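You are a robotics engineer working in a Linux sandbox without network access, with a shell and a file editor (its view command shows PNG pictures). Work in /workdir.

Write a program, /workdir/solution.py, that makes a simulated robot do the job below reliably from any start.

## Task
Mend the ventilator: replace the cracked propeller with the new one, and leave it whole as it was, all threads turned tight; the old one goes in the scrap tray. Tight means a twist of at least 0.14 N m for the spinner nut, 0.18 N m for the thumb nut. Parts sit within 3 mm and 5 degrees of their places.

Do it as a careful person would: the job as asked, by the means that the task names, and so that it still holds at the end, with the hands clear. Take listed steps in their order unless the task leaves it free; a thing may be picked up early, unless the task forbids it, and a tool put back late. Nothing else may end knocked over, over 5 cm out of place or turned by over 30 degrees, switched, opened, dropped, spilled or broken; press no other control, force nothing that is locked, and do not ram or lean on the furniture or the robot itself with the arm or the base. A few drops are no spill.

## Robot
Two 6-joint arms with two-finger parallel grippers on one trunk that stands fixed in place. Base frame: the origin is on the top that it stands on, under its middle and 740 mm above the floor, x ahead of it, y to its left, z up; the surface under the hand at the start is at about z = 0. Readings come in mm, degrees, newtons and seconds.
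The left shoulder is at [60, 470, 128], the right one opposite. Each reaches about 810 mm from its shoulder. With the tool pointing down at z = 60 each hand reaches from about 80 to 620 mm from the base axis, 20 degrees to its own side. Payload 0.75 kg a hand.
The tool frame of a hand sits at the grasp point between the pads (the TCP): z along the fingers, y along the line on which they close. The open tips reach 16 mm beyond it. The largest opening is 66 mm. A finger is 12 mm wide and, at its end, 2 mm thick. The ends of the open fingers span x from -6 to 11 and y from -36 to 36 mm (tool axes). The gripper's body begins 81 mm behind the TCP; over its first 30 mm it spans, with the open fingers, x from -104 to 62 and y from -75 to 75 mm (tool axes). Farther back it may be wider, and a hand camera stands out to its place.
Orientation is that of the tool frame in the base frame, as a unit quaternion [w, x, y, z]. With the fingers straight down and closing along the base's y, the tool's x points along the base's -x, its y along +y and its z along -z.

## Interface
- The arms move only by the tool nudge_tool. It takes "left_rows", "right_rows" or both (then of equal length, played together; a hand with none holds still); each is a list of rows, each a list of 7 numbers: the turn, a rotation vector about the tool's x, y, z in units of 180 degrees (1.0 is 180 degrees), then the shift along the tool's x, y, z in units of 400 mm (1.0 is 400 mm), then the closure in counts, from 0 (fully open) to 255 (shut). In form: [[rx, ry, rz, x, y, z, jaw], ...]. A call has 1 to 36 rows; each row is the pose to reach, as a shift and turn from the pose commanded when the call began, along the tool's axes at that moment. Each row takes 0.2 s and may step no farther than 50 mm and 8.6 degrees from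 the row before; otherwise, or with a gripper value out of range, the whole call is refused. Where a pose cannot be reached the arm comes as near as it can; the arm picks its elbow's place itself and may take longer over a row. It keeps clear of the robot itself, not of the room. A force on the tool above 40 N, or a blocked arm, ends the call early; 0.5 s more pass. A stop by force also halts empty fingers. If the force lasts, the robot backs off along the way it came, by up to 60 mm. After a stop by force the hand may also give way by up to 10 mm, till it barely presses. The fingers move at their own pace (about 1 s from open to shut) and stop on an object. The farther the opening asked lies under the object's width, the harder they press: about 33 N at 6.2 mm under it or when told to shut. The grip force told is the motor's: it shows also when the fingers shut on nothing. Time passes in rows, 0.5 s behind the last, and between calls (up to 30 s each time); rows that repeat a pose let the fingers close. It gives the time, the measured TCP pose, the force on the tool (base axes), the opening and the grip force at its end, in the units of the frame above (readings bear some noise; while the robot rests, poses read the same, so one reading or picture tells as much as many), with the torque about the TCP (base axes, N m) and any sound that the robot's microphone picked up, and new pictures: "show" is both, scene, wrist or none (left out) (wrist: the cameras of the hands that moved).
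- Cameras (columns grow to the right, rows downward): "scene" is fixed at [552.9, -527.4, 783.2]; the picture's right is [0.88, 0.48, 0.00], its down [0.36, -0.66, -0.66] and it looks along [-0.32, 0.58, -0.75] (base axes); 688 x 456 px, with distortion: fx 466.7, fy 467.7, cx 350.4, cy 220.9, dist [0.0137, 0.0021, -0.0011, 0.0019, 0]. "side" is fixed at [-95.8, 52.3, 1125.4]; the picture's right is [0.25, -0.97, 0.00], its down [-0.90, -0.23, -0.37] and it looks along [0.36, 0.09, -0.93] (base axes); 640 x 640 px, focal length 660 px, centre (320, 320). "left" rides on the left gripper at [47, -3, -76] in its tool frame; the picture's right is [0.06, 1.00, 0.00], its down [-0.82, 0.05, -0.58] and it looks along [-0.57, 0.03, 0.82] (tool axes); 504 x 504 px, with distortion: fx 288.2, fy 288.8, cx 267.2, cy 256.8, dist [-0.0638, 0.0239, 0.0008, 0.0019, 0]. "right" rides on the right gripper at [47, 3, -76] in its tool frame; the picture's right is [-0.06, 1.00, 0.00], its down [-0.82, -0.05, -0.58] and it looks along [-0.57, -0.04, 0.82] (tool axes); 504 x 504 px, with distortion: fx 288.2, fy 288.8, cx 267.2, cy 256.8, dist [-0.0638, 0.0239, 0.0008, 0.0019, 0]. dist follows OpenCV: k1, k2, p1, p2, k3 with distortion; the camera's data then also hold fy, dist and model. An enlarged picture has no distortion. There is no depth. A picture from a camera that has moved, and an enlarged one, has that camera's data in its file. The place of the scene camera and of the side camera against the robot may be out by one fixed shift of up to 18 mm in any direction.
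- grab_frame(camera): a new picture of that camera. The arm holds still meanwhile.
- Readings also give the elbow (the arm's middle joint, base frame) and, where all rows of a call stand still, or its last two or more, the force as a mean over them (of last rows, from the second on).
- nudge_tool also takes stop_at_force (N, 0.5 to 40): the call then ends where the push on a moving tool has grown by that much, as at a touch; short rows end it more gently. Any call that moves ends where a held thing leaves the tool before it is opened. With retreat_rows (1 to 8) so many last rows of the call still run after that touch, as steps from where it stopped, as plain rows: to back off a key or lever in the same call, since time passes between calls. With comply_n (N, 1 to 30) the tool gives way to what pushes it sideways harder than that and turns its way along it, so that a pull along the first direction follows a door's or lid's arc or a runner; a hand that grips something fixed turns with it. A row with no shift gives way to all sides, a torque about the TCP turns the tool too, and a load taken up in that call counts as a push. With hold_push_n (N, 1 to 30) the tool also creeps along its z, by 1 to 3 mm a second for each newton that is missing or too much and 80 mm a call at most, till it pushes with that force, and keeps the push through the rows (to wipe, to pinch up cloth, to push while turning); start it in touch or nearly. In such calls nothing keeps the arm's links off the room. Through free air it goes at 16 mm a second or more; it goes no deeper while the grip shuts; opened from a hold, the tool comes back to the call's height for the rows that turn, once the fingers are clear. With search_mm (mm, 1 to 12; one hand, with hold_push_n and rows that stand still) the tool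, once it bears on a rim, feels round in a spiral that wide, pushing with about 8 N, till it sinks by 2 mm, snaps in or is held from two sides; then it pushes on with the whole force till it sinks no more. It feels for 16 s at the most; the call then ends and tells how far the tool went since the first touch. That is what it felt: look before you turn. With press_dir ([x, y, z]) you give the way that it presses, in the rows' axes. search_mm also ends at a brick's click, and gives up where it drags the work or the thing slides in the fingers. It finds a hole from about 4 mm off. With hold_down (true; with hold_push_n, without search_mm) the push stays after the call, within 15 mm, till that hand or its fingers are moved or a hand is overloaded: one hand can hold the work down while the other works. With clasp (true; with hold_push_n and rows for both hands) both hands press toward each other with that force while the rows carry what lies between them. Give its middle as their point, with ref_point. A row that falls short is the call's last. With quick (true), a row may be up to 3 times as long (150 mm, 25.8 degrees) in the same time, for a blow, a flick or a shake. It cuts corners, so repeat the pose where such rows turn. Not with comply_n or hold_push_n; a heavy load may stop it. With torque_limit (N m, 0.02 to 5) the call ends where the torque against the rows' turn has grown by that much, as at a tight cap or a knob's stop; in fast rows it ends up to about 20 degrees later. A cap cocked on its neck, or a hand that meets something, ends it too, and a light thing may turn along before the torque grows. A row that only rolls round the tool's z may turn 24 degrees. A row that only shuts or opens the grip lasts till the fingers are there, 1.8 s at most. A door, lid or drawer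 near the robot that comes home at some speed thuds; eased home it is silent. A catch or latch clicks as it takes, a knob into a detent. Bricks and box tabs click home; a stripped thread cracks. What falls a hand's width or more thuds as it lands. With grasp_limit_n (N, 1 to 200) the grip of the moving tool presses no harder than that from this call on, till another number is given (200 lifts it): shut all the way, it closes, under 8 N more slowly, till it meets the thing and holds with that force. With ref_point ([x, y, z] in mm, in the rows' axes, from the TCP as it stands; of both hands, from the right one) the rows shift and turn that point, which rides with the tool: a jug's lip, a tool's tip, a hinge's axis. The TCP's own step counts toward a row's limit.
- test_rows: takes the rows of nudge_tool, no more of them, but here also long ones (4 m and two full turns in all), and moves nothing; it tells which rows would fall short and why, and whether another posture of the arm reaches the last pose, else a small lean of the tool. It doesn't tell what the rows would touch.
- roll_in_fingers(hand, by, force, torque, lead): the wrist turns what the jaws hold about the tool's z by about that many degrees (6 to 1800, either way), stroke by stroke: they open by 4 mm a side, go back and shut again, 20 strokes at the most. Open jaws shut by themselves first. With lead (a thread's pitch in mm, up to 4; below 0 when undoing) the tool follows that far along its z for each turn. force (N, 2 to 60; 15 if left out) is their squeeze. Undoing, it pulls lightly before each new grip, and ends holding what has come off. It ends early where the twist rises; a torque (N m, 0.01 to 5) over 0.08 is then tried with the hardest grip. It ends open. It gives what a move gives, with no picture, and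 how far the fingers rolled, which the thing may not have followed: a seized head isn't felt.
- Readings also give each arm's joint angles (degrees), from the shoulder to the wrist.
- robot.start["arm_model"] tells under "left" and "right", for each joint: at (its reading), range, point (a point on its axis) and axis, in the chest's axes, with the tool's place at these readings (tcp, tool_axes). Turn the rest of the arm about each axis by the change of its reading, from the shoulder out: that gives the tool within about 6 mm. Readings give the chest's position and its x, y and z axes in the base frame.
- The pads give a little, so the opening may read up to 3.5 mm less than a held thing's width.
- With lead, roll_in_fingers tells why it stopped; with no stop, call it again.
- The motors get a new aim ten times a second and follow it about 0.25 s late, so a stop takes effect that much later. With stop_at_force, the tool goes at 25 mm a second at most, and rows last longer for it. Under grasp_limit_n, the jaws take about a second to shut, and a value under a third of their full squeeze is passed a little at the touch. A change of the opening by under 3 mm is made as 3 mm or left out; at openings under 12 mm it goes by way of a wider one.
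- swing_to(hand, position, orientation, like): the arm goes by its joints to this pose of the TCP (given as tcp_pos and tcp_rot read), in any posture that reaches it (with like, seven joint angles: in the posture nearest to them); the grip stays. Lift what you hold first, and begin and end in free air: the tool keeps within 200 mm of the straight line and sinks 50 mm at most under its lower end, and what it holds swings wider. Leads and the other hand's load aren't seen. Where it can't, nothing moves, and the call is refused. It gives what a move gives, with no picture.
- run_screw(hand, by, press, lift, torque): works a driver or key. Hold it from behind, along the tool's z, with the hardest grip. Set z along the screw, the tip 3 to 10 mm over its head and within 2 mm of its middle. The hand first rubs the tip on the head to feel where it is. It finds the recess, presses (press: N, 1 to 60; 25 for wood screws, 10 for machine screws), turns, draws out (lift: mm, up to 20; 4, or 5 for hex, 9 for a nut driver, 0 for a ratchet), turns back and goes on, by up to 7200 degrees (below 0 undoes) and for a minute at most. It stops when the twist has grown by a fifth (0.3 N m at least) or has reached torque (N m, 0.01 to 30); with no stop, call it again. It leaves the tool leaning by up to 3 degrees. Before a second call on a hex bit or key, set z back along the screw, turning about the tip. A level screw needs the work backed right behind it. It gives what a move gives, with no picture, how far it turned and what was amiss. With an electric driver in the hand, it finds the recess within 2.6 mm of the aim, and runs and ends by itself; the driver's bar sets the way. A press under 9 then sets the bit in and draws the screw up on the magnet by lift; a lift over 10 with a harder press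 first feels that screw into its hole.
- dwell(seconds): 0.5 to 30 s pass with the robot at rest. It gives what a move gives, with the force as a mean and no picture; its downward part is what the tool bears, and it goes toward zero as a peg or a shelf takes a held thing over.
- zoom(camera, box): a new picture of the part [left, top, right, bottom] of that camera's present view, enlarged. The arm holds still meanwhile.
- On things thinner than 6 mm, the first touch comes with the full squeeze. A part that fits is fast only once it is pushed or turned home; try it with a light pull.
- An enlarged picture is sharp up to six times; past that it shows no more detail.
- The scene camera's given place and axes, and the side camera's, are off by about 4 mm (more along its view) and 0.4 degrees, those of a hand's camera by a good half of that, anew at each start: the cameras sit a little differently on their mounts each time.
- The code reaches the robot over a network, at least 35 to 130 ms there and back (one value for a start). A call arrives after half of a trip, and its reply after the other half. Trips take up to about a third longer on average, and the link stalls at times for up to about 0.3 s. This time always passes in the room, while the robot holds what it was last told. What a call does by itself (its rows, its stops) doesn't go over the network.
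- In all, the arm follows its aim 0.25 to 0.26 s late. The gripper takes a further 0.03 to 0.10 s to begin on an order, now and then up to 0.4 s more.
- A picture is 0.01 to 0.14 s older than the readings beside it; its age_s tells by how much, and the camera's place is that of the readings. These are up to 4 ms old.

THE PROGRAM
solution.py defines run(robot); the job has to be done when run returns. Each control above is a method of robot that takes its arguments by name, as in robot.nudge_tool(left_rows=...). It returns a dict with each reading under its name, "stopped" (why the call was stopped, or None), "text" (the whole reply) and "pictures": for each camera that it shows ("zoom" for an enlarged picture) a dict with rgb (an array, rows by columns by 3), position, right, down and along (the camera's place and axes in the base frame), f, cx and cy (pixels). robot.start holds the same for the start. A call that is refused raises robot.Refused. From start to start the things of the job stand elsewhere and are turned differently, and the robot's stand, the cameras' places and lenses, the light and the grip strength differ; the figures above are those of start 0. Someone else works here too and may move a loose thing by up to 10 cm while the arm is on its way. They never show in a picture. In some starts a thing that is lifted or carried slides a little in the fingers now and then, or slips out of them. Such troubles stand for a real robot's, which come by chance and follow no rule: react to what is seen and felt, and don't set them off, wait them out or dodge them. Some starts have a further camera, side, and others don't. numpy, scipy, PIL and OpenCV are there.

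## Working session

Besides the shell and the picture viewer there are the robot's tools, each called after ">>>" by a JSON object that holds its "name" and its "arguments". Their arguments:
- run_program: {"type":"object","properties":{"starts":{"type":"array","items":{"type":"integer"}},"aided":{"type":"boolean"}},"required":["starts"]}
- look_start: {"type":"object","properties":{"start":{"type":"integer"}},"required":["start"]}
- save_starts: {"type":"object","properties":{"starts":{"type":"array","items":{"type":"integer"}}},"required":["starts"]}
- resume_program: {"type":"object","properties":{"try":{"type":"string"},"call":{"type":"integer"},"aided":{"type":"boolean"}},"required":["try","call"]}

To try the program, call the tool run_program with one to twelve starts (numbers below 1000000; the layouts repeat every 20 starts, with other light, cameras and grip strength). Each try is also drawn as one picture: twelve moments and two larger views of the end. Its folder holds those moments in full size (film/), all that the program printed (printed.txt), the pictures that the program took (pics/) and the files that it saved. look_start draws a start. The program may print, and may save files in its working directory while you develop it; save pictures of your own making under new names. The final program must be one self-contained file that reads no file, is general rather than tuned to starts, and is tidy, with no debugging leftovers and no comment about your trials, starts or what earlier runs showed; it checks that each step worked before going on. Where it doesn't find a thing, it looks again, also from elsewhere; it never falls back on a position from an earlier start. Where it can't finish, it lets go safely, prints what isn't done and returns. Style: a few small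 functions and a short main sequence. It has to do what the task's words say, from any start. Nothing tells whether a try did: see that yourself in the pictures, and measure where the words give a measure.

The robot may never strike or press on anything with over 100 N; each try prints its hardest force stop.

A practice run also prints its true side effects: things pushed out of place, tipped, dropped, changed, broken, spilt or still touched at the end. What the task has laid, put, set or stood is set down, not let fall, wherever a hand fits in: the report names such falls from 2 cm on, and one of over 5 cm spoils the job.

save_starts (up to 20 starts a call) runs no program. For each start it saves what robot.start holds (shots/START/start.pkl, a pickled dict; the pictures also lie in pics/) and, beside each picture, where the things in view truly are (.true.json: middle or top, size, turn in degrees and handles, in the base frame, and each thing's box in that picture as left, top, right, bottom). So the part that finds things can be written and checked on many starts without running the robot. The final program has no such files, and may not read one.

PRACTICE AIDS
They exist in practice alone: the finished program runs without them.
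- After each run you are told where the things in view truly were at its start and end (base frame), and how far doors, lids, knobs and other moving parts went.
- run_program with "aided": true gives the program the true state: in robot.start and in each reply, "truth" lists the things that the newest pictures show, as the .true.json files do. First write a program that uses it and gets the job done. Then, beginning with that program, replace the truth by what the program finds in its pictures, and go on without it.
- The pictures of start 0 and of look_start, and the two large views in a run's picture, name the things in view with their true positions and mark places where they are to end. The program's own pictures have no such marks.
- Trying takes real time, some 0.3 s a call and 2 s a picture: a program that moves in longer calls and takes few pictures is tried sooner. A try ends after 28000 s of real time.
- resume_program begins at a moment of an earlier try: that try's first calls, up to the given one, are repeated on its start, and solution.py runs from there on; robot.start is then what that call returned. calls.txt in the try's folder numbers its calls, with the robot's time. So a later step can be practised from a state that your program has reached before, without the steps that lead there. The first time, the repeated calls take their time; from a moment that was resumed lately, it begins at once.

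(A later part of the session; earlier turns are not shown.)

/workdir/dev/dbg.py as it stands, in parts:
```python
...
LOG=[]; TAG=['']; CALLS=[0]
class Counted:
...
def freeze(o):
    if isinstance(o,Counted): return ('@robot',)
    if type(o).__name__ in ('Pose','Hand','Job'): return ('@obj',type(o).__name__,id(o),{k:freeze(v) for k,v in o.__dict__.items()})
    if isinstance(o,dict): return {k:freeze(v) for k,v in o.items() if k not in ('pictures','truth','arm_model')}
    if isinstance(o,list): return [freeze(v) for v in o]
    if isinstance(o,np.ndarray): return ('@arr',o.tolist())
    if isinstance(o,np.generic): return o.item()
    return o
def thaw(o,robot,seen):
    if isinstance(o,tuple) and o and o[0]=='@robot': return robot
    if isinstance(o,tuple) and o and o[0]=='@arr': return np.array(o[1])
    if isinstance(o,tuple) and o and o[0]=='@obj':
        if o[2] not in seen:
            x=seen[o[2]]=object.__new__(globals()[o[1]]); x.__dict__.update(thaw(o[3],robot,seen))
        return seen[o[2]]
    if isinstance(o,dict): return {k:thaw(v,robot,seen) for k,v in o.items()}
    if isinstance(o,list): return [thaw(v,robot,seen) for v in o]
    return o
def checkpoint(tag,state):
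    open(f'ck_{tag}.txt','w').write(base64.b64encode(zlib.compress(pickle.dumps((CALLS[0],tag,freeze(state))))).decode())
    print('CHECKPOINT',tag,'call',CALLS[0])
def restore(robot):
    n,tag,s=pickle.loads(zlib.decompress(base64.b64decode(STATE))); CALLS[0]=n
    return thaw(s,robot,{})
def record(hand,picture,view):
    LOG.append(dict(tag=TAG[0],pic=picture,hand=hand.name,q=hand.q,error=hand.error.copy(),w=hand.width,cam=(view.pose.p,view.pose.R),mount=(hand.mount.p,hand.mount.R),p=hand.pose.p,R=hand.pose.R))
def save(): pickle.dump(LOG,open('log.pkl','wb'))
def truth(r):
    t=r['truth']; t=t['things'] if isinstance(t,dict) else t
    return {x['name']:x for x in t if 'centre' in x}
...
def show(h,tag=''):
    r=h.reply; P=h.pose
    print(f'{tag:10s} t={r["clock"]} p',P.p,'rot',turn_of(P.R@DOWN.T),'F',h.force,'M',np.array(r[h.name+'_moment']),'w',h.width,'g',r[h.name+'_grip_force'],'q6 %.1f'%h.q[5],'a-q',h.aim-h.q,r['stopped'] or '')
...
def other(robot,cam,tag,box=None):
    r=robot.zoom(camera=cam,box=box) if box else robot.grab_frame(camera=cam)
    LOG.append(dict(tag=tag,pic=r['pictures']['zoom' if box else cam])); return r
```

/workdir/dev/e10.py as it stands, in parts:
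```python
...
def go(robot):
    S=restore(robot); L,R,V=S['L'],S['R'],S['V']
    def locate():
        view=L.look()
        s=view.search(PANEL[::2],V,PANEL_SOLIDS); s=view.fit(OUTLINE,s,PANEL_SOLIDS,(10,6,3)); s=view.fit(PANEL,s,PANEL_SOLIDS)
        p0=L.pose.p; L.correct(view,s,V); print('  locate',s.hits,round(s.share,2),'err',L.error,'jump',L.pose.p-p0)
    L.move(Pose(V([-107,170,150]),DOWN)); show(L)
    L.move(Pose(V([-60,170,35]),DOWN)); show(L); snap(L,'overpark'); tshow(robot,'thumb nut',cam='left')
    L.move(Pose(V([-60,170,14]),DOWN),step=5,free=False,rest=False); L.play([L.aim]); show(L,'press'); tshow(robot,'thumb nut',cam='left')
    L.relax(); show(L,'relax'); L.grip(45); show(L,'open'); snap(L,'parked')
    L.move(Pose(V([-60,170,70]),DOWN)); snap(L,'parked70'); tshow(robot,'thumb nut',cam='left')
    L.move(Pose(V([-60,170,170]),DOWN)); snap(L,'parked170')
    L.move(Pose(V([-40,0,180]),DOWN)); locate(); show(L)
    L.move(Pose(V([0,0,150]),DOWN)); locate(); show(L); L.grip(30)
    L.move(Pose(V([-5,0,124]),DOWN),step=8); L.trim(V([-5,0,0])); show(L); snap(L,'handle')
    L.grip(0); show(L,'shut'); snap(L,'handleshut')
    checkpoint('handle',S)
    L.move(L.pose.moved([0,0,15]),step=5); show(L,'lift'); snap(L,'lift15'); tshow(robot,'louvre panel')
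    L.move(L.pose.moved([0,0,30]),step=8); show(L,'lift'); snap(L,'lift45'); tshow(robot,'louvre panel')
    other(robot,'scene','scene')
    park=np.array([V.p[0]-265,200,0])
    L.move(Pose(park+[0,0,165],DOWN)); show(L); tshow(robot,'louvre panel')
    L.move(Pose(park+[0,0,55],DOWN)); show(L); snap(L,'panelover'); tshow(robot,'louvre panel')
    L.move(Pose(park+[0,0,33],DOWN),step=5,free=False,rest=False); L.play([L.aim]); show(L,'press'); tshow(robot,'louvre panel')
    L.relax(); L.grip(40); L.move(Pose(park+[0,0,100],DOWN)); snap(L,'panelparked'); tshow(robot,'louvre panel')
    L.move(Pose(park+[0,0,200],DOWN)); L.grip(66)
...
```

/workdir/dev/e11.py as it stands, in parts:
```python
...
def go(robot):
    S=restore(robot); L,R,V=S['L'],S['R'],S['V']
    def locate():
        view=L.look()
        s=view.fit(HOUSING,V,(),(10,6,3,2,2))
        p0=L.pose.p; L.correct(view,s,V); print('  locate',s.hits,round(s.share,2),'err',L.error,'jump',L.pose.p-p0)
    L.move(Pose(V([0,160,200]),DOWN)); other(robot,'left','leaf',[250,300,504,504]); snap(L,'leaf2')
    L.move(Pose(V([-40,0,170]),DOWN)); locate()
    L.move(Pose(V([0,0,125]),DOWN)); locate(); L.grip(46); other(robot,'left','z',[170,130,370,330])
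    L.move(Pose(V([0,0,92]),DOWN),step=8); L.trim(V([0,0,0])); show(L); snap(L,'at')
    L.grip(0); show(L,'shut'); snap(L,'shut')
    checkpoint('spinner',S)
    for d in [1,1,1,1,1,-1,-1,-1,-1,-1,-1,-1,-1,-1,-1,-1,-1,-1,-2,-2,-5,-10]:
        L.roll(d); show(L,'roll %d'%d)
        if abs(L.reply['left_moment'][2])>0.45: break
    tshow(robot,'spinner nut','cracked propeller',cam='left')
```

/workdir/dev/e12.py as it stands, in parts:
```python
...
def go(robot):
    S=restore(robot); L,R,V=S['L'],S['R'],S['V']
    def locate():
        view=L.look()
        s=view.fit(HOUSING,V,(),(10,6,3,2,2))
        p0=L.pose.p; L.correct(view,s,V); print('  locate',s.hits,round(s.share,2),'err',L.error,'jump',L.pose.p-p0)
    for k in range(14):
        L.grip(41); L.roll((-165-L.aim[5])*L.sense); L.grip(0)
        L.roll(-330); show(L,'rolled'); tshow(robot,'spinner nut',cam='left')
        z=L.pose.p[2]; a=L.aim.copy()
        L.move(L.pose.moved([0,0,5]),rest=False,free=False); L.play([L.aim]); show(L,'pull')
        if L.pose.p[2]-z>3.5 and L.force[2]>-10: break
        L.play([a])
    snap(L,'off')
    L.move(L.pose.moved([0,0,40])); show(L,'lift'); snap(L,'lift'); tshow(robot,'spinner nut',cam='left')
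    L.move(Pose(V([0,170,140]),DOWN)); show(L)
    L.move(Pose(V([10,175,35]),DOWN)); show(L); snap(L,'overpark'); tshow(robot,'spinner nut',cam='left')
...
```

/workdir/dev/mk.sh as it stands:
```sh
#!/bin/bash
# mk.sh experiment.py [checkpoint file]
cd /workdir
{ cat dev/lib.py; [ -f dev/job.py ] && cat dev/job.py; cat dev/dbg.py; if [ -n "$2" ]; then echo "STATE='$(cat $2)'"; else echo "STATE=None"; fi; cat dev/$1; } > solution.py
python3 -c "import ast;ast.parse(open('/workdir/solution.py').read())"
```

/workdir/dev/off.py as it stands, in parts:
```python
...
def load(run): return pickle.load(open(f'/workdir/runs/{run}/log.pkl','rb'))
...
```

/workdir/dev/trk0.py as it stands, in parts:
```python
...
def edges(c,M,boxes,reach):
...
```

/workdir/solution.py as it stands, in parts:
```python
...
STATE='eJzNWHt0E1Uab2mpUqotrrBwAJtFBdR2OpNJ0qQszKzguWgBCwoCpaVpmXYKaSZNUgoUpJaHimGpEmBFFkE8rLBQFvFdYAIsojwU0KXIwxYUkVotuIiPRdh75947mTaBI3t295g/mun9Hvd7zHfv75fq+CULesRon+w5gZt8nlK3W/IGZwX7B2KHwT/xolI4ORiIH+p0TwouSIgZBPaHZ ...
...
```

View /tmp/a.png

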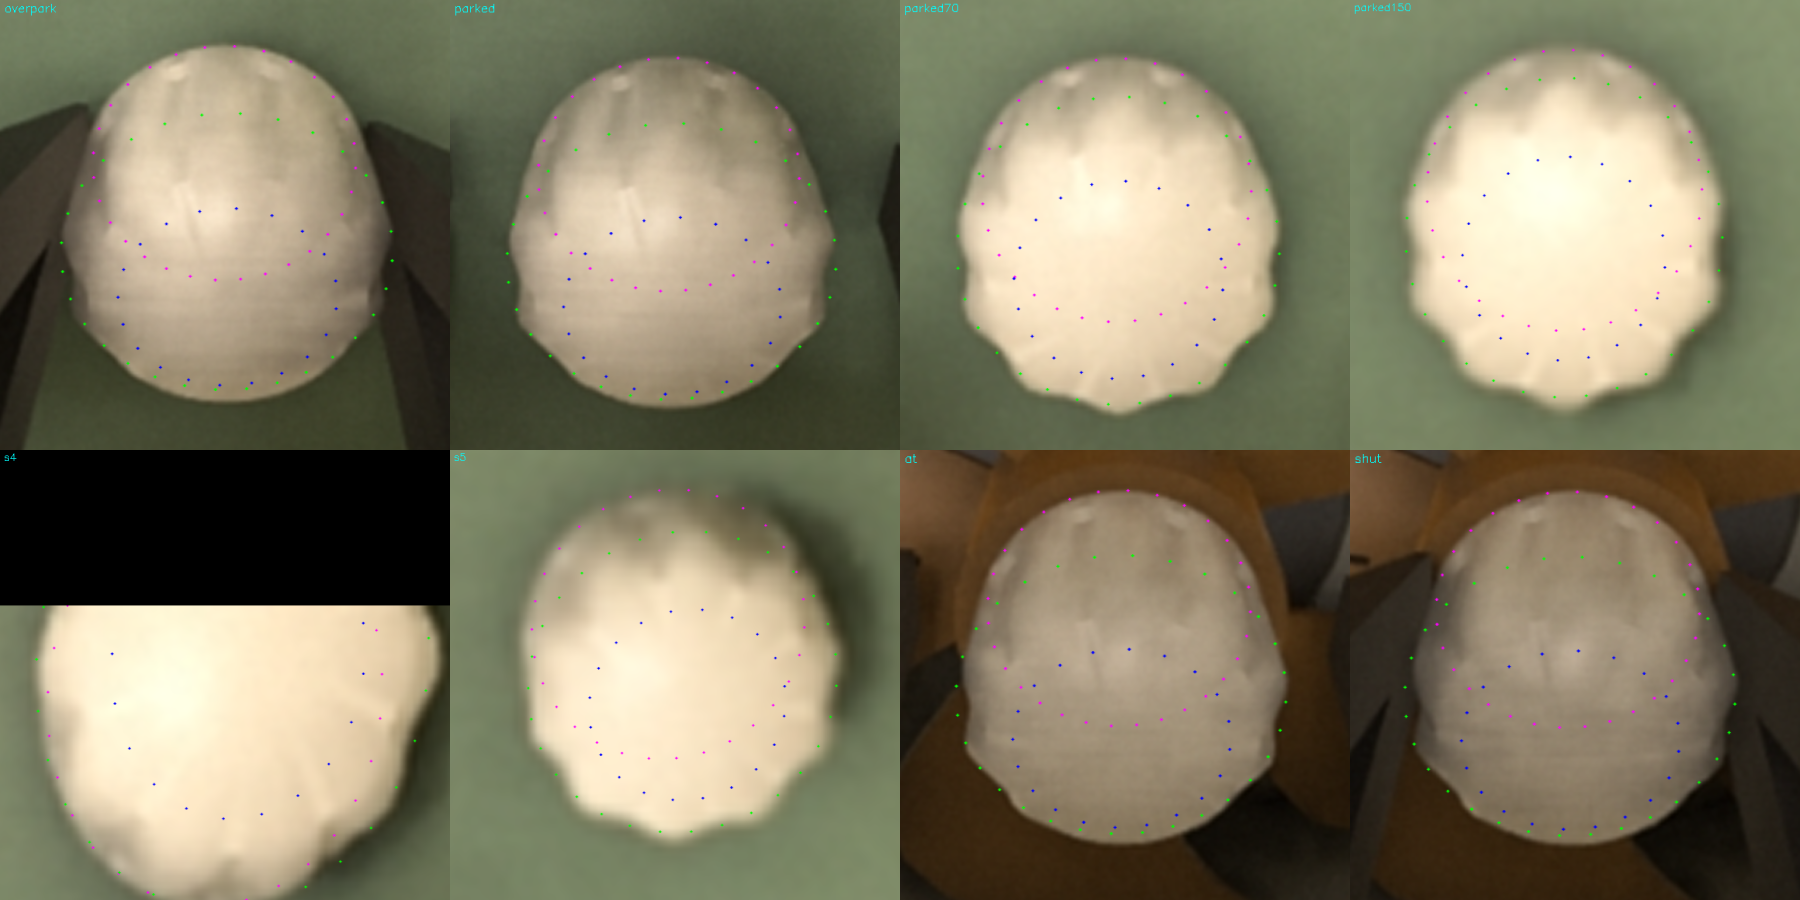

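```bash
cd /workdir; cp dev/lib.py dev/lib_old.py; cat > dev/lib.py <<'EOF'
"""Mends the ventilator: swaps the cracked propeller for the new one and closes it up again.

Lengths are in mm, angles in degrees. Things are found by fitting their edges to the hand cameras' pictures; the same
fits correct the arms' joint readings. The left hand works the nuts and the panel, the right hand the propellers.
"""
import cv2
import numpy as np
from scipy import ndimage
from scipy.optimize import least_squares
from scipy.spatial.transform import Rotation

UP = np.array([0.0, 0.0, 1.0])
DOWN = np.diag([-1.0, 1.0, -1.0])


class Trouble(Exception):
    """A step did not work out."""


# ---------------------------------------------------------------- geometry

def turn(rotvec):
    return Rotation.from_rotvec(rotvec, degrees=True).as_matrix()


def turn_of(R):
    return Rotation.from_matrix(R).as_rotvec(degrees=True)


def unit(v):
    return v / np.linalg.norm(v, axis=-1, keepdims=True)


def apart(a, b):
    """Distance between two points as seen from above."""
    return float(np.hypot(a[0] - b[0], a[1] - b[1]))


def raised(point, z):
    return np.array([point[0], point[1], z], float)


class Pose:
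    def __init__(self, p=(0, 0, 0), R=np.eye(3)):
        self.p, self.R = np.array(p, float), R

    def __call__(self, points):
        return np.asarray(points, float) @ self.R.T + self.p

    def __matmul__(self, other):
        return Pose(self(other.p), self.R @ other.R)

    def inverse(self):
        return Pose(-self.p @ self.R, self.R.T)

    def moved(self, shift=(0, 0, 0), rotvec=(0, 0, 0)):
        return Pose(self.p + shift, turn(rotvec) @ self.R)

    def levelled(self, z):
        return Pose(raised(self.p, z), turn(np.degrees(np.arctan2(self.R[1, 0], self.R[0, 0])) * UP))

    @property
    def tilt(self):
        return np.degrees(np.arccos(min(abs(self.R[2, 2]), 1)))


# ---------------------------------------------------------------- shapes
# An edge is sampled in rows of nine: the point, the edge's direction and the way to its brighter side.

def line(a, b, bright, n):
    a, b = np.array(a, float), np.array(b, float)
    t = (np.arange(n)[:, None] + 0.5) / n
    return np.c_[a + t * (b - a), np.tile(unit(b - a), (n, 1)), np.tile(bright, (n, 1))]


def rectangle(x0, x1, y, z, inside, n):
    return np.vstack([line((x0, -y, z), (x0, y, z), (inside, 0, 0), n), line((x1, -y, z), (x1, y, z), (-inside, 0, 0), n),
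                      line((x0, -y, z), (x1, -y, z), (0, inside, 0), n), line((x0, y, z), (x1, y, z), (0, -inside, 0), n)])


def circle(radius, z, inside, n):
    a = np.arange(n) * 2 * np.pi / n
    c, s, o = np.cos(a), np.sin(a), np.zeros(n)
    return np.c_[radius * c, radius * s, z + o, -s, c, o, -inside * c, -inside * s, o]


def propeller_edges():
    rim = np.array([(19.8, 6.4, 3.6), (39.2, 14.6, 3.9), (57.4, 25.1, 3.8), (60.3, 36.8, 5.8), (56.8, 47.2, 7.8),
                    (45.4, 59.0, 11.0), (30.7, 67.5, 14.4), (17.3, 68.8, 16.9), (6.8, 62.5, 18.9), (9.5, 53.2, 18.4),
                    (10.8, 43.6, 18.5), (10.4, 32.0, 18.4), (8.0, 20.1, 18.6)])
    blade = np.vstack([line(a, b, unit(np.cross(UP, b - a)), 3) for a, b in zip(rim, rim[1:])]).reshape(-1, 3)
    blades = [(blade @ turn(72 * k * UP).T).reshape(-1, 9) for k in range(5)]
    return np.vstack(blades + [circle(19, 32, 1, 40), circle(4.45, 32, -1, 16)])


class Shape:
    """Edges of a thing, the mix of red, green and blue in which they show, and boxes that hide some of them.

    Of a rounded shape only the outline counts. The first `rough` edges lead a fit till it is close.
    """

    def __init__(self, edges, tint=(0.5, 0.3, 0.2), solids=(), rounded=False, rough=None, yaws=(0,), least=60):
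        self.edges, self.tint, self.solids, self.rounded = edges, tint, solids, rounded
        self.rough, self.yaws, self.least = rough or len(edges), yaws, least


FINGERS = Shape(np.vstack([edge for s in (-1, 1) for edge in (
    line((7.7, s * 32.9, 15.55), (-0.3, s * 32.9, 15.55), (0, -s, 0), 10),
    line((-2.37, s * 33.19, 12.55), (-11.72, s * 35.7, -14.45), (-1, 0, 0), 12),
    line((9.3, s * 35.63, 12.55), (14.34, s * 48.73, -14.45), (1, 0, 0), 12))]), least=45)
HOUSING = Shape(np.vstack([rectangle(-125, 100, 100, 85, 1, 40), circle(80, 85, -1, 90)]), least=50)
PANEL = Shape(np.vstack([rectangle(-127, 102, 102, 4, 1, 40), rectangle(-76, 76, 76, 20, 1, 25), rectangle(-72, 72, 72, 20, -1, 25)]
                        + [line((x + 2 * s, -70, 19.4), (x + 2 * s, 70, 19.4), (-s, 0, 0), 8)
                           for x in range(-54, 55, 18) for s in (-1, 1)]),
              solids=[((-73, -73, 4), (73, 73, 16)), ((-29, -8, 20), (29, 8, 41)), ((-121, -14, 4.5), (-93, 14, 26))],
              rough=160, yaws=range(-30, 31, 5), least=70)
THUMB_NUT = Shape(np.vstack([circle(12.8, z, 1, 48) for z in (0, 20)]), (0.5, 0, -1), rounded=True, least=18)
SPINNER = Shape(np.vstack([circle(r, z, 1, 48) for r, z in ((15, 0), (15.7, 3), (15.6, 17), (13.6, 21), (10.6, 24.2))]),
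                (1.5, -1.2, 0), rounded=True, least=18)
BLADES = dict(edges=propeller_edges(), solids=[((-16, -16, 0), (16, 16, 31.5))], yaws=range(0, 72, 9), least=45)
NEW_PROPELLER = Shape(tint=(-0.8, 0, 1), **BLADES)
OLD_PROPELLER = Shape(tint=(1, 0, -1.4), **BLADES)
TRAY = Shape(rectangle(-90, 90, 90, 30, 1, 30), (1, -1, 0), yaws=range(-45, 45, 6), least=35)


def hidden(points, eye, solids):
    out, d = np.zeros(len(points), bool), eye - points + 1e-9
    for low, high in solids:
        t0, t1 = (np.array(low) - points) / d, (np.array(high) - points) / d
        enter, leave = np.minimum(t0, t1).max(1), np.maximum(t0, t1).min(1)
        out |= (leave > np.maximum(enter, 0.005)) & (enter < 1)
    return out


# ---------------------------------------------------------------- pictures
# How freely a fit may shift and turn a shape.
FREE = (30, 30, 30, 30, 30, 30)
UPRIGHT = (30, 30, 30, 0.001, 0.001, 0.001)
STANDING = (30, 30, 0.001, 0.001, 0.001, 0.001)


def sample(image, uv):
    return ndimage.map_coordinates(image, [uv[..., 1], uv[..., 0]], order=1, mode='nearest')


class View:
    def __init__(self, picture):
        self.rgb = np.asarray(picture['rgb'])
        axes = np.array([picture['right'], picture['down'], picture['along']], float).T
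        self.pose = Pose(picture['position'], Rotation.from_matrix(axes).as_matrix())
        self.f = np.array([picture['f'], picture.get('fy', picture['f'])], float)
        self.centre = np.array([picture['cx'], picture['cy']], float)
        self.dist = np.array(picture.get('dist', np.zeros(5)), float)
        self.size = np.array(self.rgb.shape[1::-1])
        dark = (cv2.GaussianBlur(self.rgb.max(2), (0, 0), 1.5) < 52).astype(np.uint8)
        self.clear = 1 - cv2.dilate(cv2.morphologyEx(dark, cv2.MORPH_OPEN, np.ones((11, 11))), np.ones((9, 9)))

    def image(self, shape, blur):
        return cv2.GaussianBlur(self.rgb.astype(np.float32) @ np.float32(shape.tint), (0, 0), blur)

    def project(self, points):
        q = (points - self.pose.p) @ self.pose.R
        depth = np.maximum(q[..., 2], 1.0)
        x, y = np.clip(q[..., 0] / depth, -2, 2), np.clip(q[..., 1] / depth, -2, 2)
        k1, k2, p1, p2, k3 = self.dist
        r2 = x * x + y * y
        g = 1 + r2 * (k1 + r2 * (k2 + r2 * k3))
        return np.stack([x * g + 2 * p1 * x * y + p2 * (r2 + 2 * x * x),
                         y * g + 2 * p2 * x * y + p1 * (r2 + 2 * y * y)], -1) * self.f + self.centre

    def trace(self, shape, pose):
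        """The shape's edges in the picture: pixels, their directions along and across, and which of them can show."""
        points, ways, bright = np.split(shape.edges, 3, 1)
        uv = self.project(pose(points))
        along = unit(self.project(pose(points + 0.5 * ways)) - uv + 1e-9)
        across = along[:, ::-1] * [-1, 1]
        across *= np.sign(((self.project(pose(points + 0.5 * bright)) - uv) * across).sum(1, keepdims=True))
        shows = ~hidden(points, pose.inverse()(self.pose.p), shape.solids)
        if shape.rounded:
            shows &= np.isin(np.arange(len(uv)), cv2.convexHull(np.float32(uv), returnPoints=False))
        return uv, along, across, shows

    def match(self, shape, pose, reach, image):
        """Looks across each edge for the nearest strong step in brightness."""
        uv, along, across, shows = self.trace(shape, pose)
        shows &= ((uv > 4) & (uv < self.size - 5)).all(1) & (sample(self.clear, uv) > 0)
        shows[shape.rough:] &= reach < 5
        s = np.arange(-reach - 1, reach + 1.1, 0.5)
        spots = uv[:, None] + across[:, None] * s[:, None]
        profile = np.mean([sample(image, spots + k * along[:, None]) for k in range(-2, 3)], 0)
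        rise = profile[:, 2:] - profile[:, :-2]
        a, b, c, s = rise[:, :-2], rise[:, 1:-1], rise[:, 2:], s[2:-2]
        score = (b >= a) * (b > c) * (b > 3) * np.minimum(b, 25) * np.exp(-(s / reach) ** 2)
        best = np.arange(len(uv)), score.argmax(1)
        offset = s[best[1]] + 0.25 * (a - c)[best] / np.minimum((a - 2 * b + c)[best], -1e-6)
        return shows, shows & (score[best] > 0), uv + across * offset[:, None], across

    def fit(self, shape, start, slack=FREE, reaches=(10, 6, 4, 3, 2, 2)):
        """The pose near `start` at which the shape's edges lie on the picture's, or None."""
        image, pose, x = self.image(shape, 0.7), start, np.zeros(6)
        for reach in reaches:
            shows, found, uv, across = self.match(shape, pose, reach, image)

            def misfit(x):
                off = self.project(start.moved(x[:3], x[3:])(shape.edges[found, :3])) - uv[found]
                return (off * across[found]).sum(1)

            def cost(x):
                r = misfit(x) * 5 / reach
                return np.r_[np.sign(r) * np.sqrt(np.log1p(r * r)) * reach / 5, x / slack]
            x = least_squares(cost, x, method='lm', max_nfev=100).x
            pose = start.moved(x[:3], x[3:])
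        pose.hits = int((np.abs(misfit(x)) < (1.5 if shape.rounded else 0.8)).sum())
        pose.share = pose.hits / max(shows.sum(), 1)
        return pose if pose.hits >= shape.least and pose.share > 0.5 else None

    def search(self, shape, around, span):
        """The likeliest poses of the shape, slid and turned on its plane up to `span` from `around`."""
        blur = 1.5 if shape.rounded else 3
        soft = self.image(shape, blur)
        slope = np.dstack([cv2.Sobel(soft, cv2.CV_32F, 1, 0), cv2.Sobel(soft, cv2.CV_32F, 0, 1)]) / 8
        slope *= (self.clear / (np.linalg.norm(slope, axis=2) + 3))[..., None]
        slope[[0, -1]] = slope[:, [0, -1]] = 0
        steps = np.arange(-span, span + 1, 1.6 * blur * np.linalg.norm(around.p - self.pose.p) / self.f[0])
        shifts = np.stack(np.meshgrid(steps, steps, [0]), -1).reshape(-1, 3)
        found = []
        for yaw in shape.yaws:
            pose = around.moved(rotvec=yaw * UP)
            _, _, across, shows = self.trace(shape, pose)
            score = np.zeros(len(shifts))
            for k in np.flatnonzero(shows)[::1 + shows.sum() // 90]:
                u, v = np.clip(self.project(pose(shape.edges[k, :3]) + shifts).round().astype(int), 0, self.size - 1).T
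                score += np.maximum(slope[v, u] @ across[k], 0) ** 2
            for _ in range(2):
                best = score.argmax()
                found.append((score[best], pose.moved(shifts[best])))
                score[np.linalg.norm(shifts - shifts[best], axis=1) < 15] = 0
        return [pose for _, pose in sorted(found, key=lambda item: -item[0])[:4]]

    def find(self, shape, around, span):
        fits = [self.fit(shape, pose, STANDING, (5, 3, 2, 2)) if shape.rounded else self.fit(shape, pose, FREE, (14, 10, 6, 4, 3, 2, 2))
                for pose in self.search(shape, around, span)]
        fits = [pose for pose in fits if pose and pose.tilt < 10 and abs(pose.p[2] - around.p[2]) < 30]
        return max(fits, key=lambda pose: pose.hits * pose.share, default=None)


# ---------------------------------------------------------------- arms

JOINTS = [0, 1, 3, 4, 5, 6]
STICTION = np.array([0.15, 1.0, 0.48, 0.2, 0.28, 0.2])
REACH = 580
WRIST = 200


class Hand:
    """One arm. Its true joint angles are the readings `q` plus `error`; they trail the commanded `aim` by `sag` and friction."""

    def __init__(self, robot, name):
        self.robot, self.name, self.jaw, self.load, self.held = robot, name, 0, None, None
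        model, chest = robot.start['arm_model'][name], np.array(robot.start['chest position'])
        self.zero = np.array(model['at'])[JOINTS]
        self.pivots = np.array(model['point'])[JOINTS] + chest
        self.axes = unit(np.array(model['axis'])[JOINTS])
        self.home = Pose(model['tcp'] + chest, Rotation.from_matrix(np.array(model['tool_axes']).T).as_matrix())
        self.shoulder = raised(self.pivots[0], self.pivots[1, 2])
        self.sense = float(np.sign(self.axes[5] @ self.home.R[:, 2]))
        self.read(robot.start)
        self.aim, self.sag, self.error, self.stiction = self.q.copy(), np.zeros(6), np.zeros(6), STICTION.copy()
        self.mount = self.pose.inverse() @ View(robot.start['pictures'][name]).pose

    def forward(self, q, tip=(0, 0, 0)):
        """The tool's pose, and how a degree of each joint shifts the point `tip` and turns the tool."""
        link, pivots, axes = Pose(), [], []
        for R, pivot, axis in zip(turn(self.axes * (q - self.zero)[:, None]), self.pivots, self.axes):
            pivots.append(link(pivot))
            axes.append(link.R @ axis)
            link = link @ Pose(pivot - R @ pivot, R)
        tool = link @ self.home
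        return tool, np.vstack([np.radians(np.cross(axes, tool(tip) - pivots)).T, np.transpose(axes)])

    def solve(self, goal, q):
        """The readings near `q` at which the tool is truly at `goal`."""
        for _ in range(40):
            tool, J = self.forward(q + self.error)
            miss = np.r_[goal.p - tool.p, turn_of(goal.R @ tool.R.T)]
            if np.abs(miss).max() < 0.005:
                return q
            step = np.linalg.solve(J.T @ J + 1e-4 * np.eye(6), J.T @ miss)
            q = q + step / max(1, np.abs(step).max() / 15)
        raise Trouble(f'the {self.name} arm cannot reach {goal.p.round()}')

    def stretch(self, pose):
        return np.linalg.norm(pose((0, 0, -WRIST)) - self.shoulder)

    def facing(self, point, lean=0, swing=0):
        """The tool turned away from the shoulder (and on by `swing`), its fingers leaning outward."""
        out = point - self.shoulder
        return turn((np.degrees(np.arctan2(out[1], out[0])) + swing) * UP) @ turn((0, -lean, 0)) @ DOWN

    @property
    def pose(self):
        return self.forward(self.q + self.error)[0]

    def read(self, reply):
        name = self.name
        self.reply, self.width, self.twist = reply, reply[name + '_width'], reply[name + '_moment'][2]
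        self.force = np.array(reply[name + '_force'])
        q = np.array(reply[name + '_joint angles'])[JOINTS]
        tool, J = self.forward(q)
        self.q = q + np.linalg.solve(J[:3].T @ J[:3] + 3 * np.eye(6), J[:3].T @ (reply[name + '_tcp_pos'] - tool.p))
        return reply

    def send(self, rows, aim, **options):
        stopped = self.read(self.robot.nudge_tool(**{self.name + '_rows': rows}, **options))['stopped']
        self.aim = self.q.copy() if stopped else aim
        if self.load and self.width < self.load.width - 6:
            part, self.load = self.load, None
            part.pose = (self.pose @ self.held).levelled(0)
            raise Trouble(f'the {part.name} slipped out of the fingers')
        if stopped and not options:
            raise Trouble(f'the {self.name} arm was stopped: {stopped}')
        return stopped

    def play(self, aims):
        for first in range(0, len(aims), 36):
            origin, part = self.forward(self.aim)[0].inverse(), aims[first:first + 36]
            steps = [origin @ self.forward(q)[0] for q in part]
            self.send([[*(turn_of(s.R) / 180).tolist(), *(s.p / 400).tolist(), self.jaw] for s in steps], part[-1])

    def move(self, goal, step=25, press=False):
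        """Goes straight to `goal`, leading each joint by its friction. With `press` the lead stays on."""
        here = self.pose
        shift, rotvec = goal.p - here.p, turn_of(goal.R @ here.R.T)
        n = int(np.ceil(max(np.linalg.norm(shift) / step, np.linalg.norm(rotvec) / 5, 1)))
        q, aims = self.q, []
        for k in np.arange(1, n + 1) / n:
            before, q = q, self.solve(here.moved(k * shift, k * rotvec), q)
            way = np.clip((q - before) / 0.06, -1, 1)
            aims.append(q + self.sag + self.stiction * way)
        self.play([(self.aim + aims[0]) / 2] + aims + [aims[-1], aims[-1]] + ([] if press else [q + self.sag]))
        if not press:
            short = np.clip(q - self.q, -1, 1) * (0.7 if np.linalg.norm(shift) > 30 else 0.4)
            self.sag = self.sag + 0.7 * short
            self.stiction = np.clip(self.stiction + 0.3 * short * way, 0.5 * STICTION, 1.6 * STICTION)

    def travel(self, goal, height):
        """Up to `height`, across, and on to `goal`."""
        here = self.pose
        if apart(here.p, goal.p) > 15 and here.p[2] < height - 10:
            self.move(Pose(raised(here.p, height), here.R))
        if apart(here.p, goal.p) > 15 and goal.p[2] < height - 10:
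            self.move(Pose(raised(goal.p, height), goal.R))
        self.move(goal)

    def trim(self, point, tip=(0, 0, 0), within=0.6):
        """Brings the tool's point `tip` over `point` with the two joints that stick least."""
        for _ in range(6):
            tool, J = self.forward(self.q + self.error, tip)
            if apart(point, tool(tip)) < within:
                break
            lever, step = J[:2, [0, 4]], np.zeros(6)
            step[[0, 4]] = np.clip(np.linalg.solve(lever, (point - tool(tip))[:2]), -1.5, 1.5)
            step[[0, 4]] *= np.abs(step[[0, 4]]) * np.linalg.norm(lever, axis=0) > 0.5 * within
            q = self.q + step
            aim = q + self.sag + self.stiction * np.sign(step)
            self.play([aim, aim, q + self.sag])
            self.sag = self.sag + 0.4 * np.clip(q - self.q, -0.5, 0.5) * (step != 0)

    def settle(self, goal, tip=(0, 0, 0), within=0.6):
        for _ in range(3):
            self.move(goal, 8)
            if abs(self.pose.p[2] - goal.p[2]) < 1.5 and apart(self.pose.p, goal.p) < 2.5:
                break
        self.trim(goal(tip), tip, within)

    def roll(self, degrees, **options):
        """Turns the tool about its fingers, clockwise as seen from the wrist."""
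        n = int(np.ceil(abs(degrees) / 23.5)) or 1
        angles = (degrees * np.arange(1, n + 1) / n + 180) % 360 - 180
        rows = [[0, 0, float(a) / 180, 0, 0, 0, self.jaw] for a in angles]
        return self.send(rows, self.aim + [0, 0, 0, 0, 0, degrees * self.sense], **options)

    def wind_to(self, angle, **options):
        return self.roll(angle - self.aim[5] * self.sense, **options)

    def relax(self):
        self.play([self.q + self.sag])

    def open(self, width=66):
        self.load, self.jaw = None, int(round(255 * (1 - width / 66)))
        self.play([self.aim])

    def close(self, part):
        self.jaw = 255
        self.play([self.aim])
        if abs(self.width - part.width) > 4:
            raise Trouble(f'the fingers closed to {self.width} mm, not on the {part.name}')
        self.load, self.held = part, self.pose.inverse() @ part.pose

    def holding(self, point, R):
        """The tool's pose, turned much like `R`, that has the held part upright with its foot at `point`."""
        R = turn(np.degrees(np.cross(R @ self.held.R[:, 2], UP))) @ R
        return Pose(point - R @ self.held.p, R)

    def look(self):
        view = View(self.read(self.robot.grab_frame(camera=self.name))['pictures'][self.name])
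        view.pose = self.pose @ self.mount
        return view

    def calibrate(self):
        """Measures where the camera sits from the open fingertips in its picture."""
        view = self.look()
        view.pose, view.clear = self.mount, np.ones_like(view.clear)
        tips = None
        for reach in (4, 10, 20, 30):
            fit = view.fit(FINGERS, Pose(), UPRIGHT, (reach, 0.7 * reach, 8, 4, 2, 2))
            tips = fit if fit and (not tips or fit.hits > tips.hits) else tips
        if tips:
            self.mount = tips.inverse() @ self.mount
        return tips

    def correct(self, seen, known, rows=slice(6)):
        """Changes `error` as little as will bring what was `seen` to its `known` pose, and gives the pose it has then."""
        thing = self.pose.inverse() @ seen
        for _ in range(3):
            tool, J = self.forward(self.q + self.error, thing.p)
            miss = np.r_[known.p - tool(thing.p), turn_of(known.R @ (tool @ thing).R.T)][rows]
            self.error = self.error + J[rows].T @ np.linalg.solve(J[rows] @ J[rows].T + 0.02 * np.eye(len(miss)), miss)
        return self.pose @ thing

    def level_on(self, seen, z):
        """Corrects the arm by a thing that lies level at height `z`, and gives that thing's pose."""
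        return self.correct(seen, seen.levelled(z), slice(2, 5)).levelled(z)


EOF
cat > dev/job.py <<'EOF'
# ---------------------------------------------------------------- the parts

class Part:
    """A loose part. The tool's point `pad` takes it at its own point `grip`; `seat` is its place on the ventilator."""

    def __init__(self, name, shape, width, grip, seat, entry, pad=(0, 0, 0), pitch=0, tight=0):
        self.name, self.shape, self.width, self.grip, self.pad = name, shape, width, grip, np.array(pad, float)
        self.seat, self.entry, self.pitch, self.tight = np.array(seat, float), entry, pitch, tight
        self.pose, self.fitted, self.error = None, True, None

    def grasp(self, R, above=0):
        return Pose(self.pose(self.grip) - R @ self.pad + above * UP, R)


CLEAR = 160
STROKE = 165
THREAD_TURNS = 6
ROLL_FRICTION = 0.05


class Job:
    def __init__(self, robot):
        self.robot, self.left, self.right = robot, Hand(robot, 'left'), Hand(robot, 'right')
        self.thumb = Part('thumb nut', THUMB_NUT, 25.7, (0, 0, 21), (-107, 0, 90), 104, pitch=1.0, tight=0.18)
        self.spinner = Part('spinner nut', SPINNER, 30, (0, 0, 20.5), (0, 0, 70), 84, pitch=1.25, tight=0.14)
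        self.panel = Part('louvre panel', PANEL, 13.5, (-7, 0, 38), (0, 0, 85), 104)
        self.old = Part('cracked propeller', OLD_PROPELLER, 37.5, (0, 0, 28.5), (0, 0, 38), 84, pad=(3.5, 0, 10))
        self.new = Part('new propeller', NEW_PROPELLER, 37.5, (0, 0, 28.5), (0, 0, 38), 84, pad=(3.5, 0, 10))
        self.new.fitted = False
        self.fan = self.tray = None
        self.lean = 0

    # ------------------------------------------------------------ finding

    def lookout(self, hand, point, height):
        """A pose within reach from which the hand's camera has `point` in clear view."""
        R = DOWN if hand is self.left else hand.facing(point)
        pose = Pose(raised(point, height) + 30 * R[:, 0], R)
        while hand.stretch(pose) > REACH:
            pose = pose.moved(-5 * UP if pose.p[2] > CLEAR + 15 else 5 * unit(raised(hand.shoulder - pose.p, 0)))
        return pose

    def seek(self, hand, name, shape, around, height, span=160):
        """Looks for a thing from above `around` and then from the places round about."""
        for offset in ((0, 0), (-110, 0), (0, 110), (0, -110), (90, 0), (-110, 110), (-110, -110)):
            spot = around.moved((*offset, 0))
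            hand.travel(self.lookout(hand, spot.p, height), CLEAR)
            seen = hand.look().find(shape, spot, span)
            if seen:
                return seen.levelled(around.p[2]) if shape.rounded else hand.level_on(seen, around.p[2])
        raise Trouble(f'the {name} is nowhere to be seen')

    def register(self, hand, shape, known):
        seen = hand.look().fit(shape, known) or hand.look().find(shape, known, 30)
        if not seen or np.linalg.norm(seen.p - known.p) > 30:
            raise Trouble('the ventilator cannot be made out')
        hand.correct(seen, known)

    def survey(self):
        for hand, spot in ((self.right, (190, -260, 0)), (self.left, (200, 70, 0))):
            for offset in ((0, 0, 0), (0, -40, 0), (-40, 40, 0), (40, 40, 0)):
                hand.travel(self.lookout(hand, np.add(spot, offset), 290), 270)
                if hand.calibrate():
                    break
            else:
                raise Trouble(f'the {hand.name} camera does not show its fingers')
        seen = self.seek(self.left, 'ventilator', PANEL, Pose((250, 60, 85)), 290, 230)
        self.fan = self.seek(self.left, 'ventilator', PANEL, seen.moved(seen.R @ (-70, 0, 0)), 200, 90).levelled(0)
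        self.new.pose = self.seek(self.right, self.new.name, NEW_PROPELLER, Pose((170, -170, 0)), 290, 220)
        for part in (self.thumb, self.spinner, self.panel, self.old):
            part.pose = self.fan @ Pose(part.seat)
        top = self.fan((0, 0, CLEAR))
        self.lean = next(a for a in range(45) if a == 44 or self.right.stretch(Pose(top, self.right.facing(top, a))) < REACH)

    # ------------------------------------------------------------ picking up and setting down

    def attitude(self, part, point):
        """How the tool is turned to handle the part at `point`."""
        if part in (self.old, self.new):
            return self.right.facing(point, self.lean)
        return (part.pose.R if part is self.panel else self.fan.R) @ DOWN

    def take(self, hand, part):
        hand.open(part.width + 15)
        hand.settle(part.grasp(self.attitude(part, part.pose.p)), part.pad)
        hand.close(part)

    def fetch(self, hand, part):
        """Picks a part off the table, looking again on the way in case it has been moved."""
        hand.open()
        part.pose = self.seek(hand, part.name, part.shape, part.pose, 200)
        for above in (70, 30):
            for _ in range(3):
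                hand.travel(part.grasp(self.attitude(part, part.pose.p), above), 100)
                seen = hand.look().find(part.shape, part.pose, 20)
                if not seen:
                    raise Trouble(f'the {part.name} is no longer where it was')
                before, part.pose = part.pose, seen.levelled(0) if part.shape.rounded else hand.level_on(seen, 0)
                if apart(before.p, part.pose.p) < 6:
                    break
        self.take(hand, part)
        hand.move(hand.pose.moved(30 * UP), 10)
        self.check_hold(hand)

    def check_hold(self, hand):
        """Measures how the part sits in the fingers."""
        part = hand.load
        seen = hand.look().fit(part.shape, hand.pose @ hand.held, UPRIGHT if part.shape.rounded else FREE)
        if seen:
            hand.held = hand.pose.inverse() @ seen
        return seen

    def foot(self, hand):
        return hand.pose(hand.held.p)

    def lower(self, hand, point, R):
        """Presses the held part down toward `point` and gives how far above it it stays."""
        hand.move(hand.holding(point - 4 * UP, R), 5, press=True)
        return self.foot(hand)[2] - point[2]

    def let_go(self, hand):
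        part = hand.load
        part.pose = (hand.pose @ hand.held).levelled(self.foot(hand)[2])
        hand.relax()
        hand.open(part.width + 15)
        hand.move(hand.pose.moved(35 * UP), 12)

    def set_down(self, hand, spots, R=None):
        part = hand.load
        for spot in spots:
            tool = self.attitude(part, spot)
            hand.travel(hand.holding(spot + 25 * UP, tool), hand.holding(116 * UP, tool).p[2])
            self.check_hold(hand)
            if self.lower(hand, spot, tool) < 6:
                self.let_go(hand)
                part.pose = part.pose.levelled(spot[2])
                return
        raise Trouble(f'there is no room to set the {part.name} down')

    def insert(self, hand, depth):
        """Sets the held part over its stud or shaft and slides it down by `depth` from the tip."""
        part = hand.load
        seat = self.fan(part.seat)
        R = self.fan.R @ hand.held.R.T if part is self.panel else self.attitude(part, seat)
        hand.error = part.error
        hand.travel(hand.holding(raised(seat, part.entry + 14), R), hand.holding(118 * UP, R).p[2])
        for radius, angle in [(0, 0), (0, 0)] + [(r, a) for r in (1.8, 3.4) for a in range(0, 360, 60)]:
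            self.check_hold(hand)
            R = self.fan.R @ hand.held.R.T if part is self.panel else R
            aim = seat + turn(angle * UP) @ (radius, 0, 0)
            hand.settle(hand.holding(raised(aim, part.entry + 4), R), hand.held.p, 0.4)
            if self.lower(hand, raised(aim, part.entry - min(depth, 6)), R) < 3 and \
                    (depth <= 8 or self.lower(hand, raised(seat, part.entry - depth), R) < 3):
                return
            hand.move(hand.holding(raised(seat, part.entry + 10), R), 8)
        raise Trouble(f'the {part.name} does not go on')

    # ------------------------------------------------------------ nuts

    def regrip(self, nut, height, wrist):
        """Lets go of the nut, winds the wrist to `wrist` and takes the nut again with its foot at `height`."""
        hand = self.left
        hand.open(nut.width + 10)
        hand.wind_to(wrist)
        nut.pose = Pose(raised(self.fan(nut.seat), height))
        goal = nut.grasp(hand.holding(nut.pose.p, hand.pose.R).R)
        if abs(goal.p[2] - hand.pose.p[2]) > 2.5 or hand.pose.tilt > 1.5:
            hand.move(goal)
        hand.trim(goal.p, within=1.2)
        hand.close(nut)

    def unscrew(self, nut):
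        hand = self.left
        self.take(hand, nut)
        wrist = hand.aim[5] * hand.sense
        for stroke in range(14):
            turns = min(stroke * STROKE / 180, THREAD_TURNS)
            self.regrip(nut, nut.seat[2] + turns * nut.pitch, STROKE)
            hand.wind_to(-STROKE)
            if turns + STROKE / 180 > THREAD_TURNS:
                before = hand.pose
                hand.move(before.moved(6 * UP), press=True)
                if hand.pose.p[2] - before.p[2] > 3 and hand.force[2] > -12:
                    hand.move(Pose(raised(before.p, CLEAR - 15), before.R), 8)
                    nut.fitted = False
                    hand.wind_to(wrist)
                    return
                hand.relax()
        raise Trouble(f'the {nut.name} does not come off')

    def screw_on(self, nut):
        hand = self.left
        wrist = hand.aim[5] * hand.sense
        nut.fitted = True
        for stroke in range(12):
            self.regrip(nut, nut.seat[2] + max(THREAD_TURNS - stroke * STROKE / 180, 0) * nut.pitch, -STROKE)
            hand.move(hand.pose.moved(-2 * UP), press=True)
            if hand.wind_to(STROKE, torque_limit=0.1) and self.tighten(nut):
                self.let_go(hand)
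                hand.wind_to(wrist)
                return
        raise Trouble(f'the {nut.name} does not tighten')

    def tighten(self, nut):
        """Turns on in small steps till the twist is well over the nut's due, or the fingers slip at no less than that."""
        hand, twists = self.left, []
        hand.relax()
        for _ in range(14):
            if hand.aim[5] * hand.sense > STROKE:
                self.regrip(nut, nut.seat[2], 0)
            hand.roll(5)
            twists.append(hand.twist - ROLL_FRICTION)
            if len(twists) > 2 and np.mean(twists[-3:]) > 1.5 * nut.tight:
                return True
        return np.mean(twists[-5:]) > 1.1 * nut.tight

    # ------------------------------------------------------------ the steps

    def over(self, hand, part, shape, known):
        """Comes to stand over a fitted part, with the arm corrected by the sight of the ventilator."""
        hand.open()
        R = self.attitude(part, part.pose.p)
        for back, above in ((30, 60), (5, 30)):
            goal = part.grasp(R, above).moved(back * unit(raised(R[:, 0], 0)))
            hand.travel(goal.moved(min(CLEAR + 10 - goal.p[2], 0) * UP), CLEAR)
            self.register(hand, shape, known)

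    def remove_thumb_nut(self):
        self.over(self.left, self.thumb, PANEL, self.panel.pose)
        self.unscrew(self.thumb)
        self.set_down(self.left, [self.fan((-65, y, 0)) for y in (180, 230)])

    def remove_panel(self):
        self.over(self.left, self.panel, PANEL, self.panel.pose)
        self.take(self.left, self.panel)
        self.left.move(self.left.pose.moved(31 * UP), 6)
        self.panel.fitted = False
        self.set_down(self.left, [np.array([self.fan.p[0] - 265, y, 0]) for y in (200, 240)])

    def remove_spinner(self):
        self.over(self.left, self.thumb, HOUSING, self.fan)
        self.thumb.error = self.left.error
        self.over(self.left, self.spinner, HOUSING, self.fan)
        self.spinner.error = self.panel.error = self.left.error
        self.unscrew(self.spinner)
        self.set_down(self.left, [self.fan((10, y, 0)) for y in (180, 230)])
        self.left.travel(Pose(self.fan((-100, 230, 200)), DOWN), CLEAR)

    def scrap_propeller(self):
        hand = self.right
        self.tray = self.seek(hand, 'scrap tray', TRAY, Pose(self.fan((60, -240, 0))), 230)
        away = hand.error
        self.over(hand, self.old, HOUSING, self.fan)
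        self.new.error = hand.error
        self.take(hand, self.old)
        hand.move(hand.pose.moved(78 * UP), 6)
        self.old.fitted, hand.error = False, away
        self.set_down(hand, [self.tray((0, 0, 4))])

    def fit_propeller(self):
        self.fetch(self.right, self.new)
        self.insert(self.right, 46)
        self.let_go(self.right)
        self.new.fitted = True
        self.right.travel(self.lookout(self.right, np.array([190, -280, 0]), 250), CLEAR)

    def fit_spinner(self):
        self.fetch(self.left, self.spinner)
        self.insert(self.left, 6)
        self.screw_on(self.spinner)

    def fit_panel(self):
        self.fetch(self.left, self.panel)
        self.insert(self.left, 19)
        self.let_go(self.left)

    def fit_thumb_nut(self):
        self.fetch(self.left, self.thumb)
        self.insert(self.left, 7)
        self.screw_on(self.thumb)
        self.left.travel(Pose(self.fan((-150, 200, 220)), DOWN), CLEAR)


STEPS = ['survey', 'remove_thumb_nut', 'remove_panel', 'remove_spinner', 'scrap_propeller',
         'fit_propeller', 'fit_spinner', 'fit_panel', 'fit_thumb_nut']
EOF
cat >> dev/dbg.py <<'EOF'

# ---- hooks
import time
def _hook(cls,name,before=None,after=None):
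    f=getattr(cls,name)
    def g(self,*a,**k):
        if before: before(self,*a,**k)
        r=f(self,*a,**k)
        if after: after(self,r,*a,**k)
        return r
    setattr(cls,name,g)
TRUTH={}
def _look(h,view):
    pic=h.reply['pictures'][h.name]; record(h,pic,view); LOG[-1]['tag']=TAG[0]; view.idx=len(LOG)-1
    if 'truth' in h.reply:
        T=truth(h.reply); TRUTH.clear(); TRUTH.update(T); LOG[-1]['truth']=T
    if h.load: LOG[-1]['held']=(h.load.name,h.held.p,h.held.R)
_hook(Hand,'look',after=_look)
def _names():
    return {id(v):k for k,v in globals().items() if isinstance(v,Shape)}
TN={'THUMB_NUT':'thumb nut','SPINNER':'spinner nut','PANEL':'louvre panel','NEW_PROPELLER':'propeller','OLD_PROPELLER':'cracked propeller','TRAY':'scrap tray'}
DEPTH=[0]
def _rep(kind):
    def after(v,r,shape,start,*a,**k):
        if kind=='find': DEPTH[0]=0
        if DEPTH[0]: return
        n=_names()[id(shape)]; t=TRUTH.get(TN.get(n))
        ts='' if not t else f" truth {t['centre'][:2]} foot {t['foot_top_z'][0]} tilt {t['tilt']} yaw {t['yaw']}"
        if LOG: LOG[-1].setdefault('fits',[]).append((n,(start.p,start.R),r and (r.p,r.R)))
        print(f'   {kind} #{getattr(v,"idx","?")} {n}',(f'{r.p} rot {turn_of(r.R)} moved {r.p-start.p} hits {r.hits} {r.share:.2f}' if r else 'NONE')+ts)
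    return after
_hook(View,'fit',after=_rep('fit')); _hook(View,'find',before=lambda *a,**k:DEPTH.__setitem__(0,1),after=_rep('find'))
def _mv(h,r,goal,*a,**k):
    P=h.pose; print(f"  {h.name[0]} move t={h.reply['clock']} c{CALLS[0]} to {goal.p} miss {P.p-goal.p} rot {turn_of(P.R@goal.R.T)} F {h.force} w {h.width}",'PRESS' if k.get('press') else '')
_hook(Hand,'move',after=_mv)
_hook(Hand,'trim',after=lambda h,r,point,tip=(0,0,0),*a,**k:print(f"  {h.name[0]} trim c{CALLS[0]} miss {h.pose(tip)-point}"))
_hook(Hand,'roll',after=lambda h,r,d,**k:print(f"  {h.name[0]} roll {d:.0f} t={h.reply['clock']} q6 {h.q[5]:.1f} a-q {h.aim[5]-h.q[5]:.2f} Mz {h.twist} p {h.pose.p} F {h.force} w {h.width}",r or '') if h.load else None)
_hook(Hand,'close',after=lambda h,r,part:print(f"  {h.name[0]} close {part.name} w {h.width} g {h.reply[h.name+'_grip_force']} held {h.held.p}"))
_hook(Hand,'correct',after=lambda h,r,*a,**k:print(f"  {h.name[0]} error {h.error} thing {r.p}"))
def _snd(h,r,*a,**k):
    for l in h.reply['text'].split('\n'):
        if 'sound' in l or 'heard' in l or l.startswith('stopped'): print('   >>',l)
_hook(Hand,'send',after=_snd)
EOF
sed -i "s/('Pose','Hand','Job'): return/('Pose','Hand','Job','Part'): return/; s/    if isinstance(o,Counted): return ('@robot',)/    if isinstance(o,Counted): return ('@robot',)\n    if isinstance(o,Shape): return ('@shape',_names()[id(o)])/; s/    if isinstance(o,tuple) and o and o\[0\]=='@robot': return robot/&\n    if isinstance(o,tuple) and o and o[0]=='@shape': return globals()[o[1]]/" dev/dbg.py
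python3 - <<'EOF'
s=open('/workdir/dev/dbg.py').read()
s=s.replace("""    return thaw(s,robot,{})""","""    return tag,thaw(s,robot,{})""")
open('/workdir/dev/dbg.py','w').write(s)
EOF
cat > dev/e13.py <<'EOF'
def run(robot):
    robot=Counted(robot)
    try:
        first,job=restore(robot) if STATE else (STEPS[0],Job(robot))
        for s in STEPS[STEPS.index(first):]:
            TAG[0]=s; checkpoint(s,job); getattr(job,s)()
    finally: save()
EOF
dev/mk.sh e13.py
```

```text
(no output)
```

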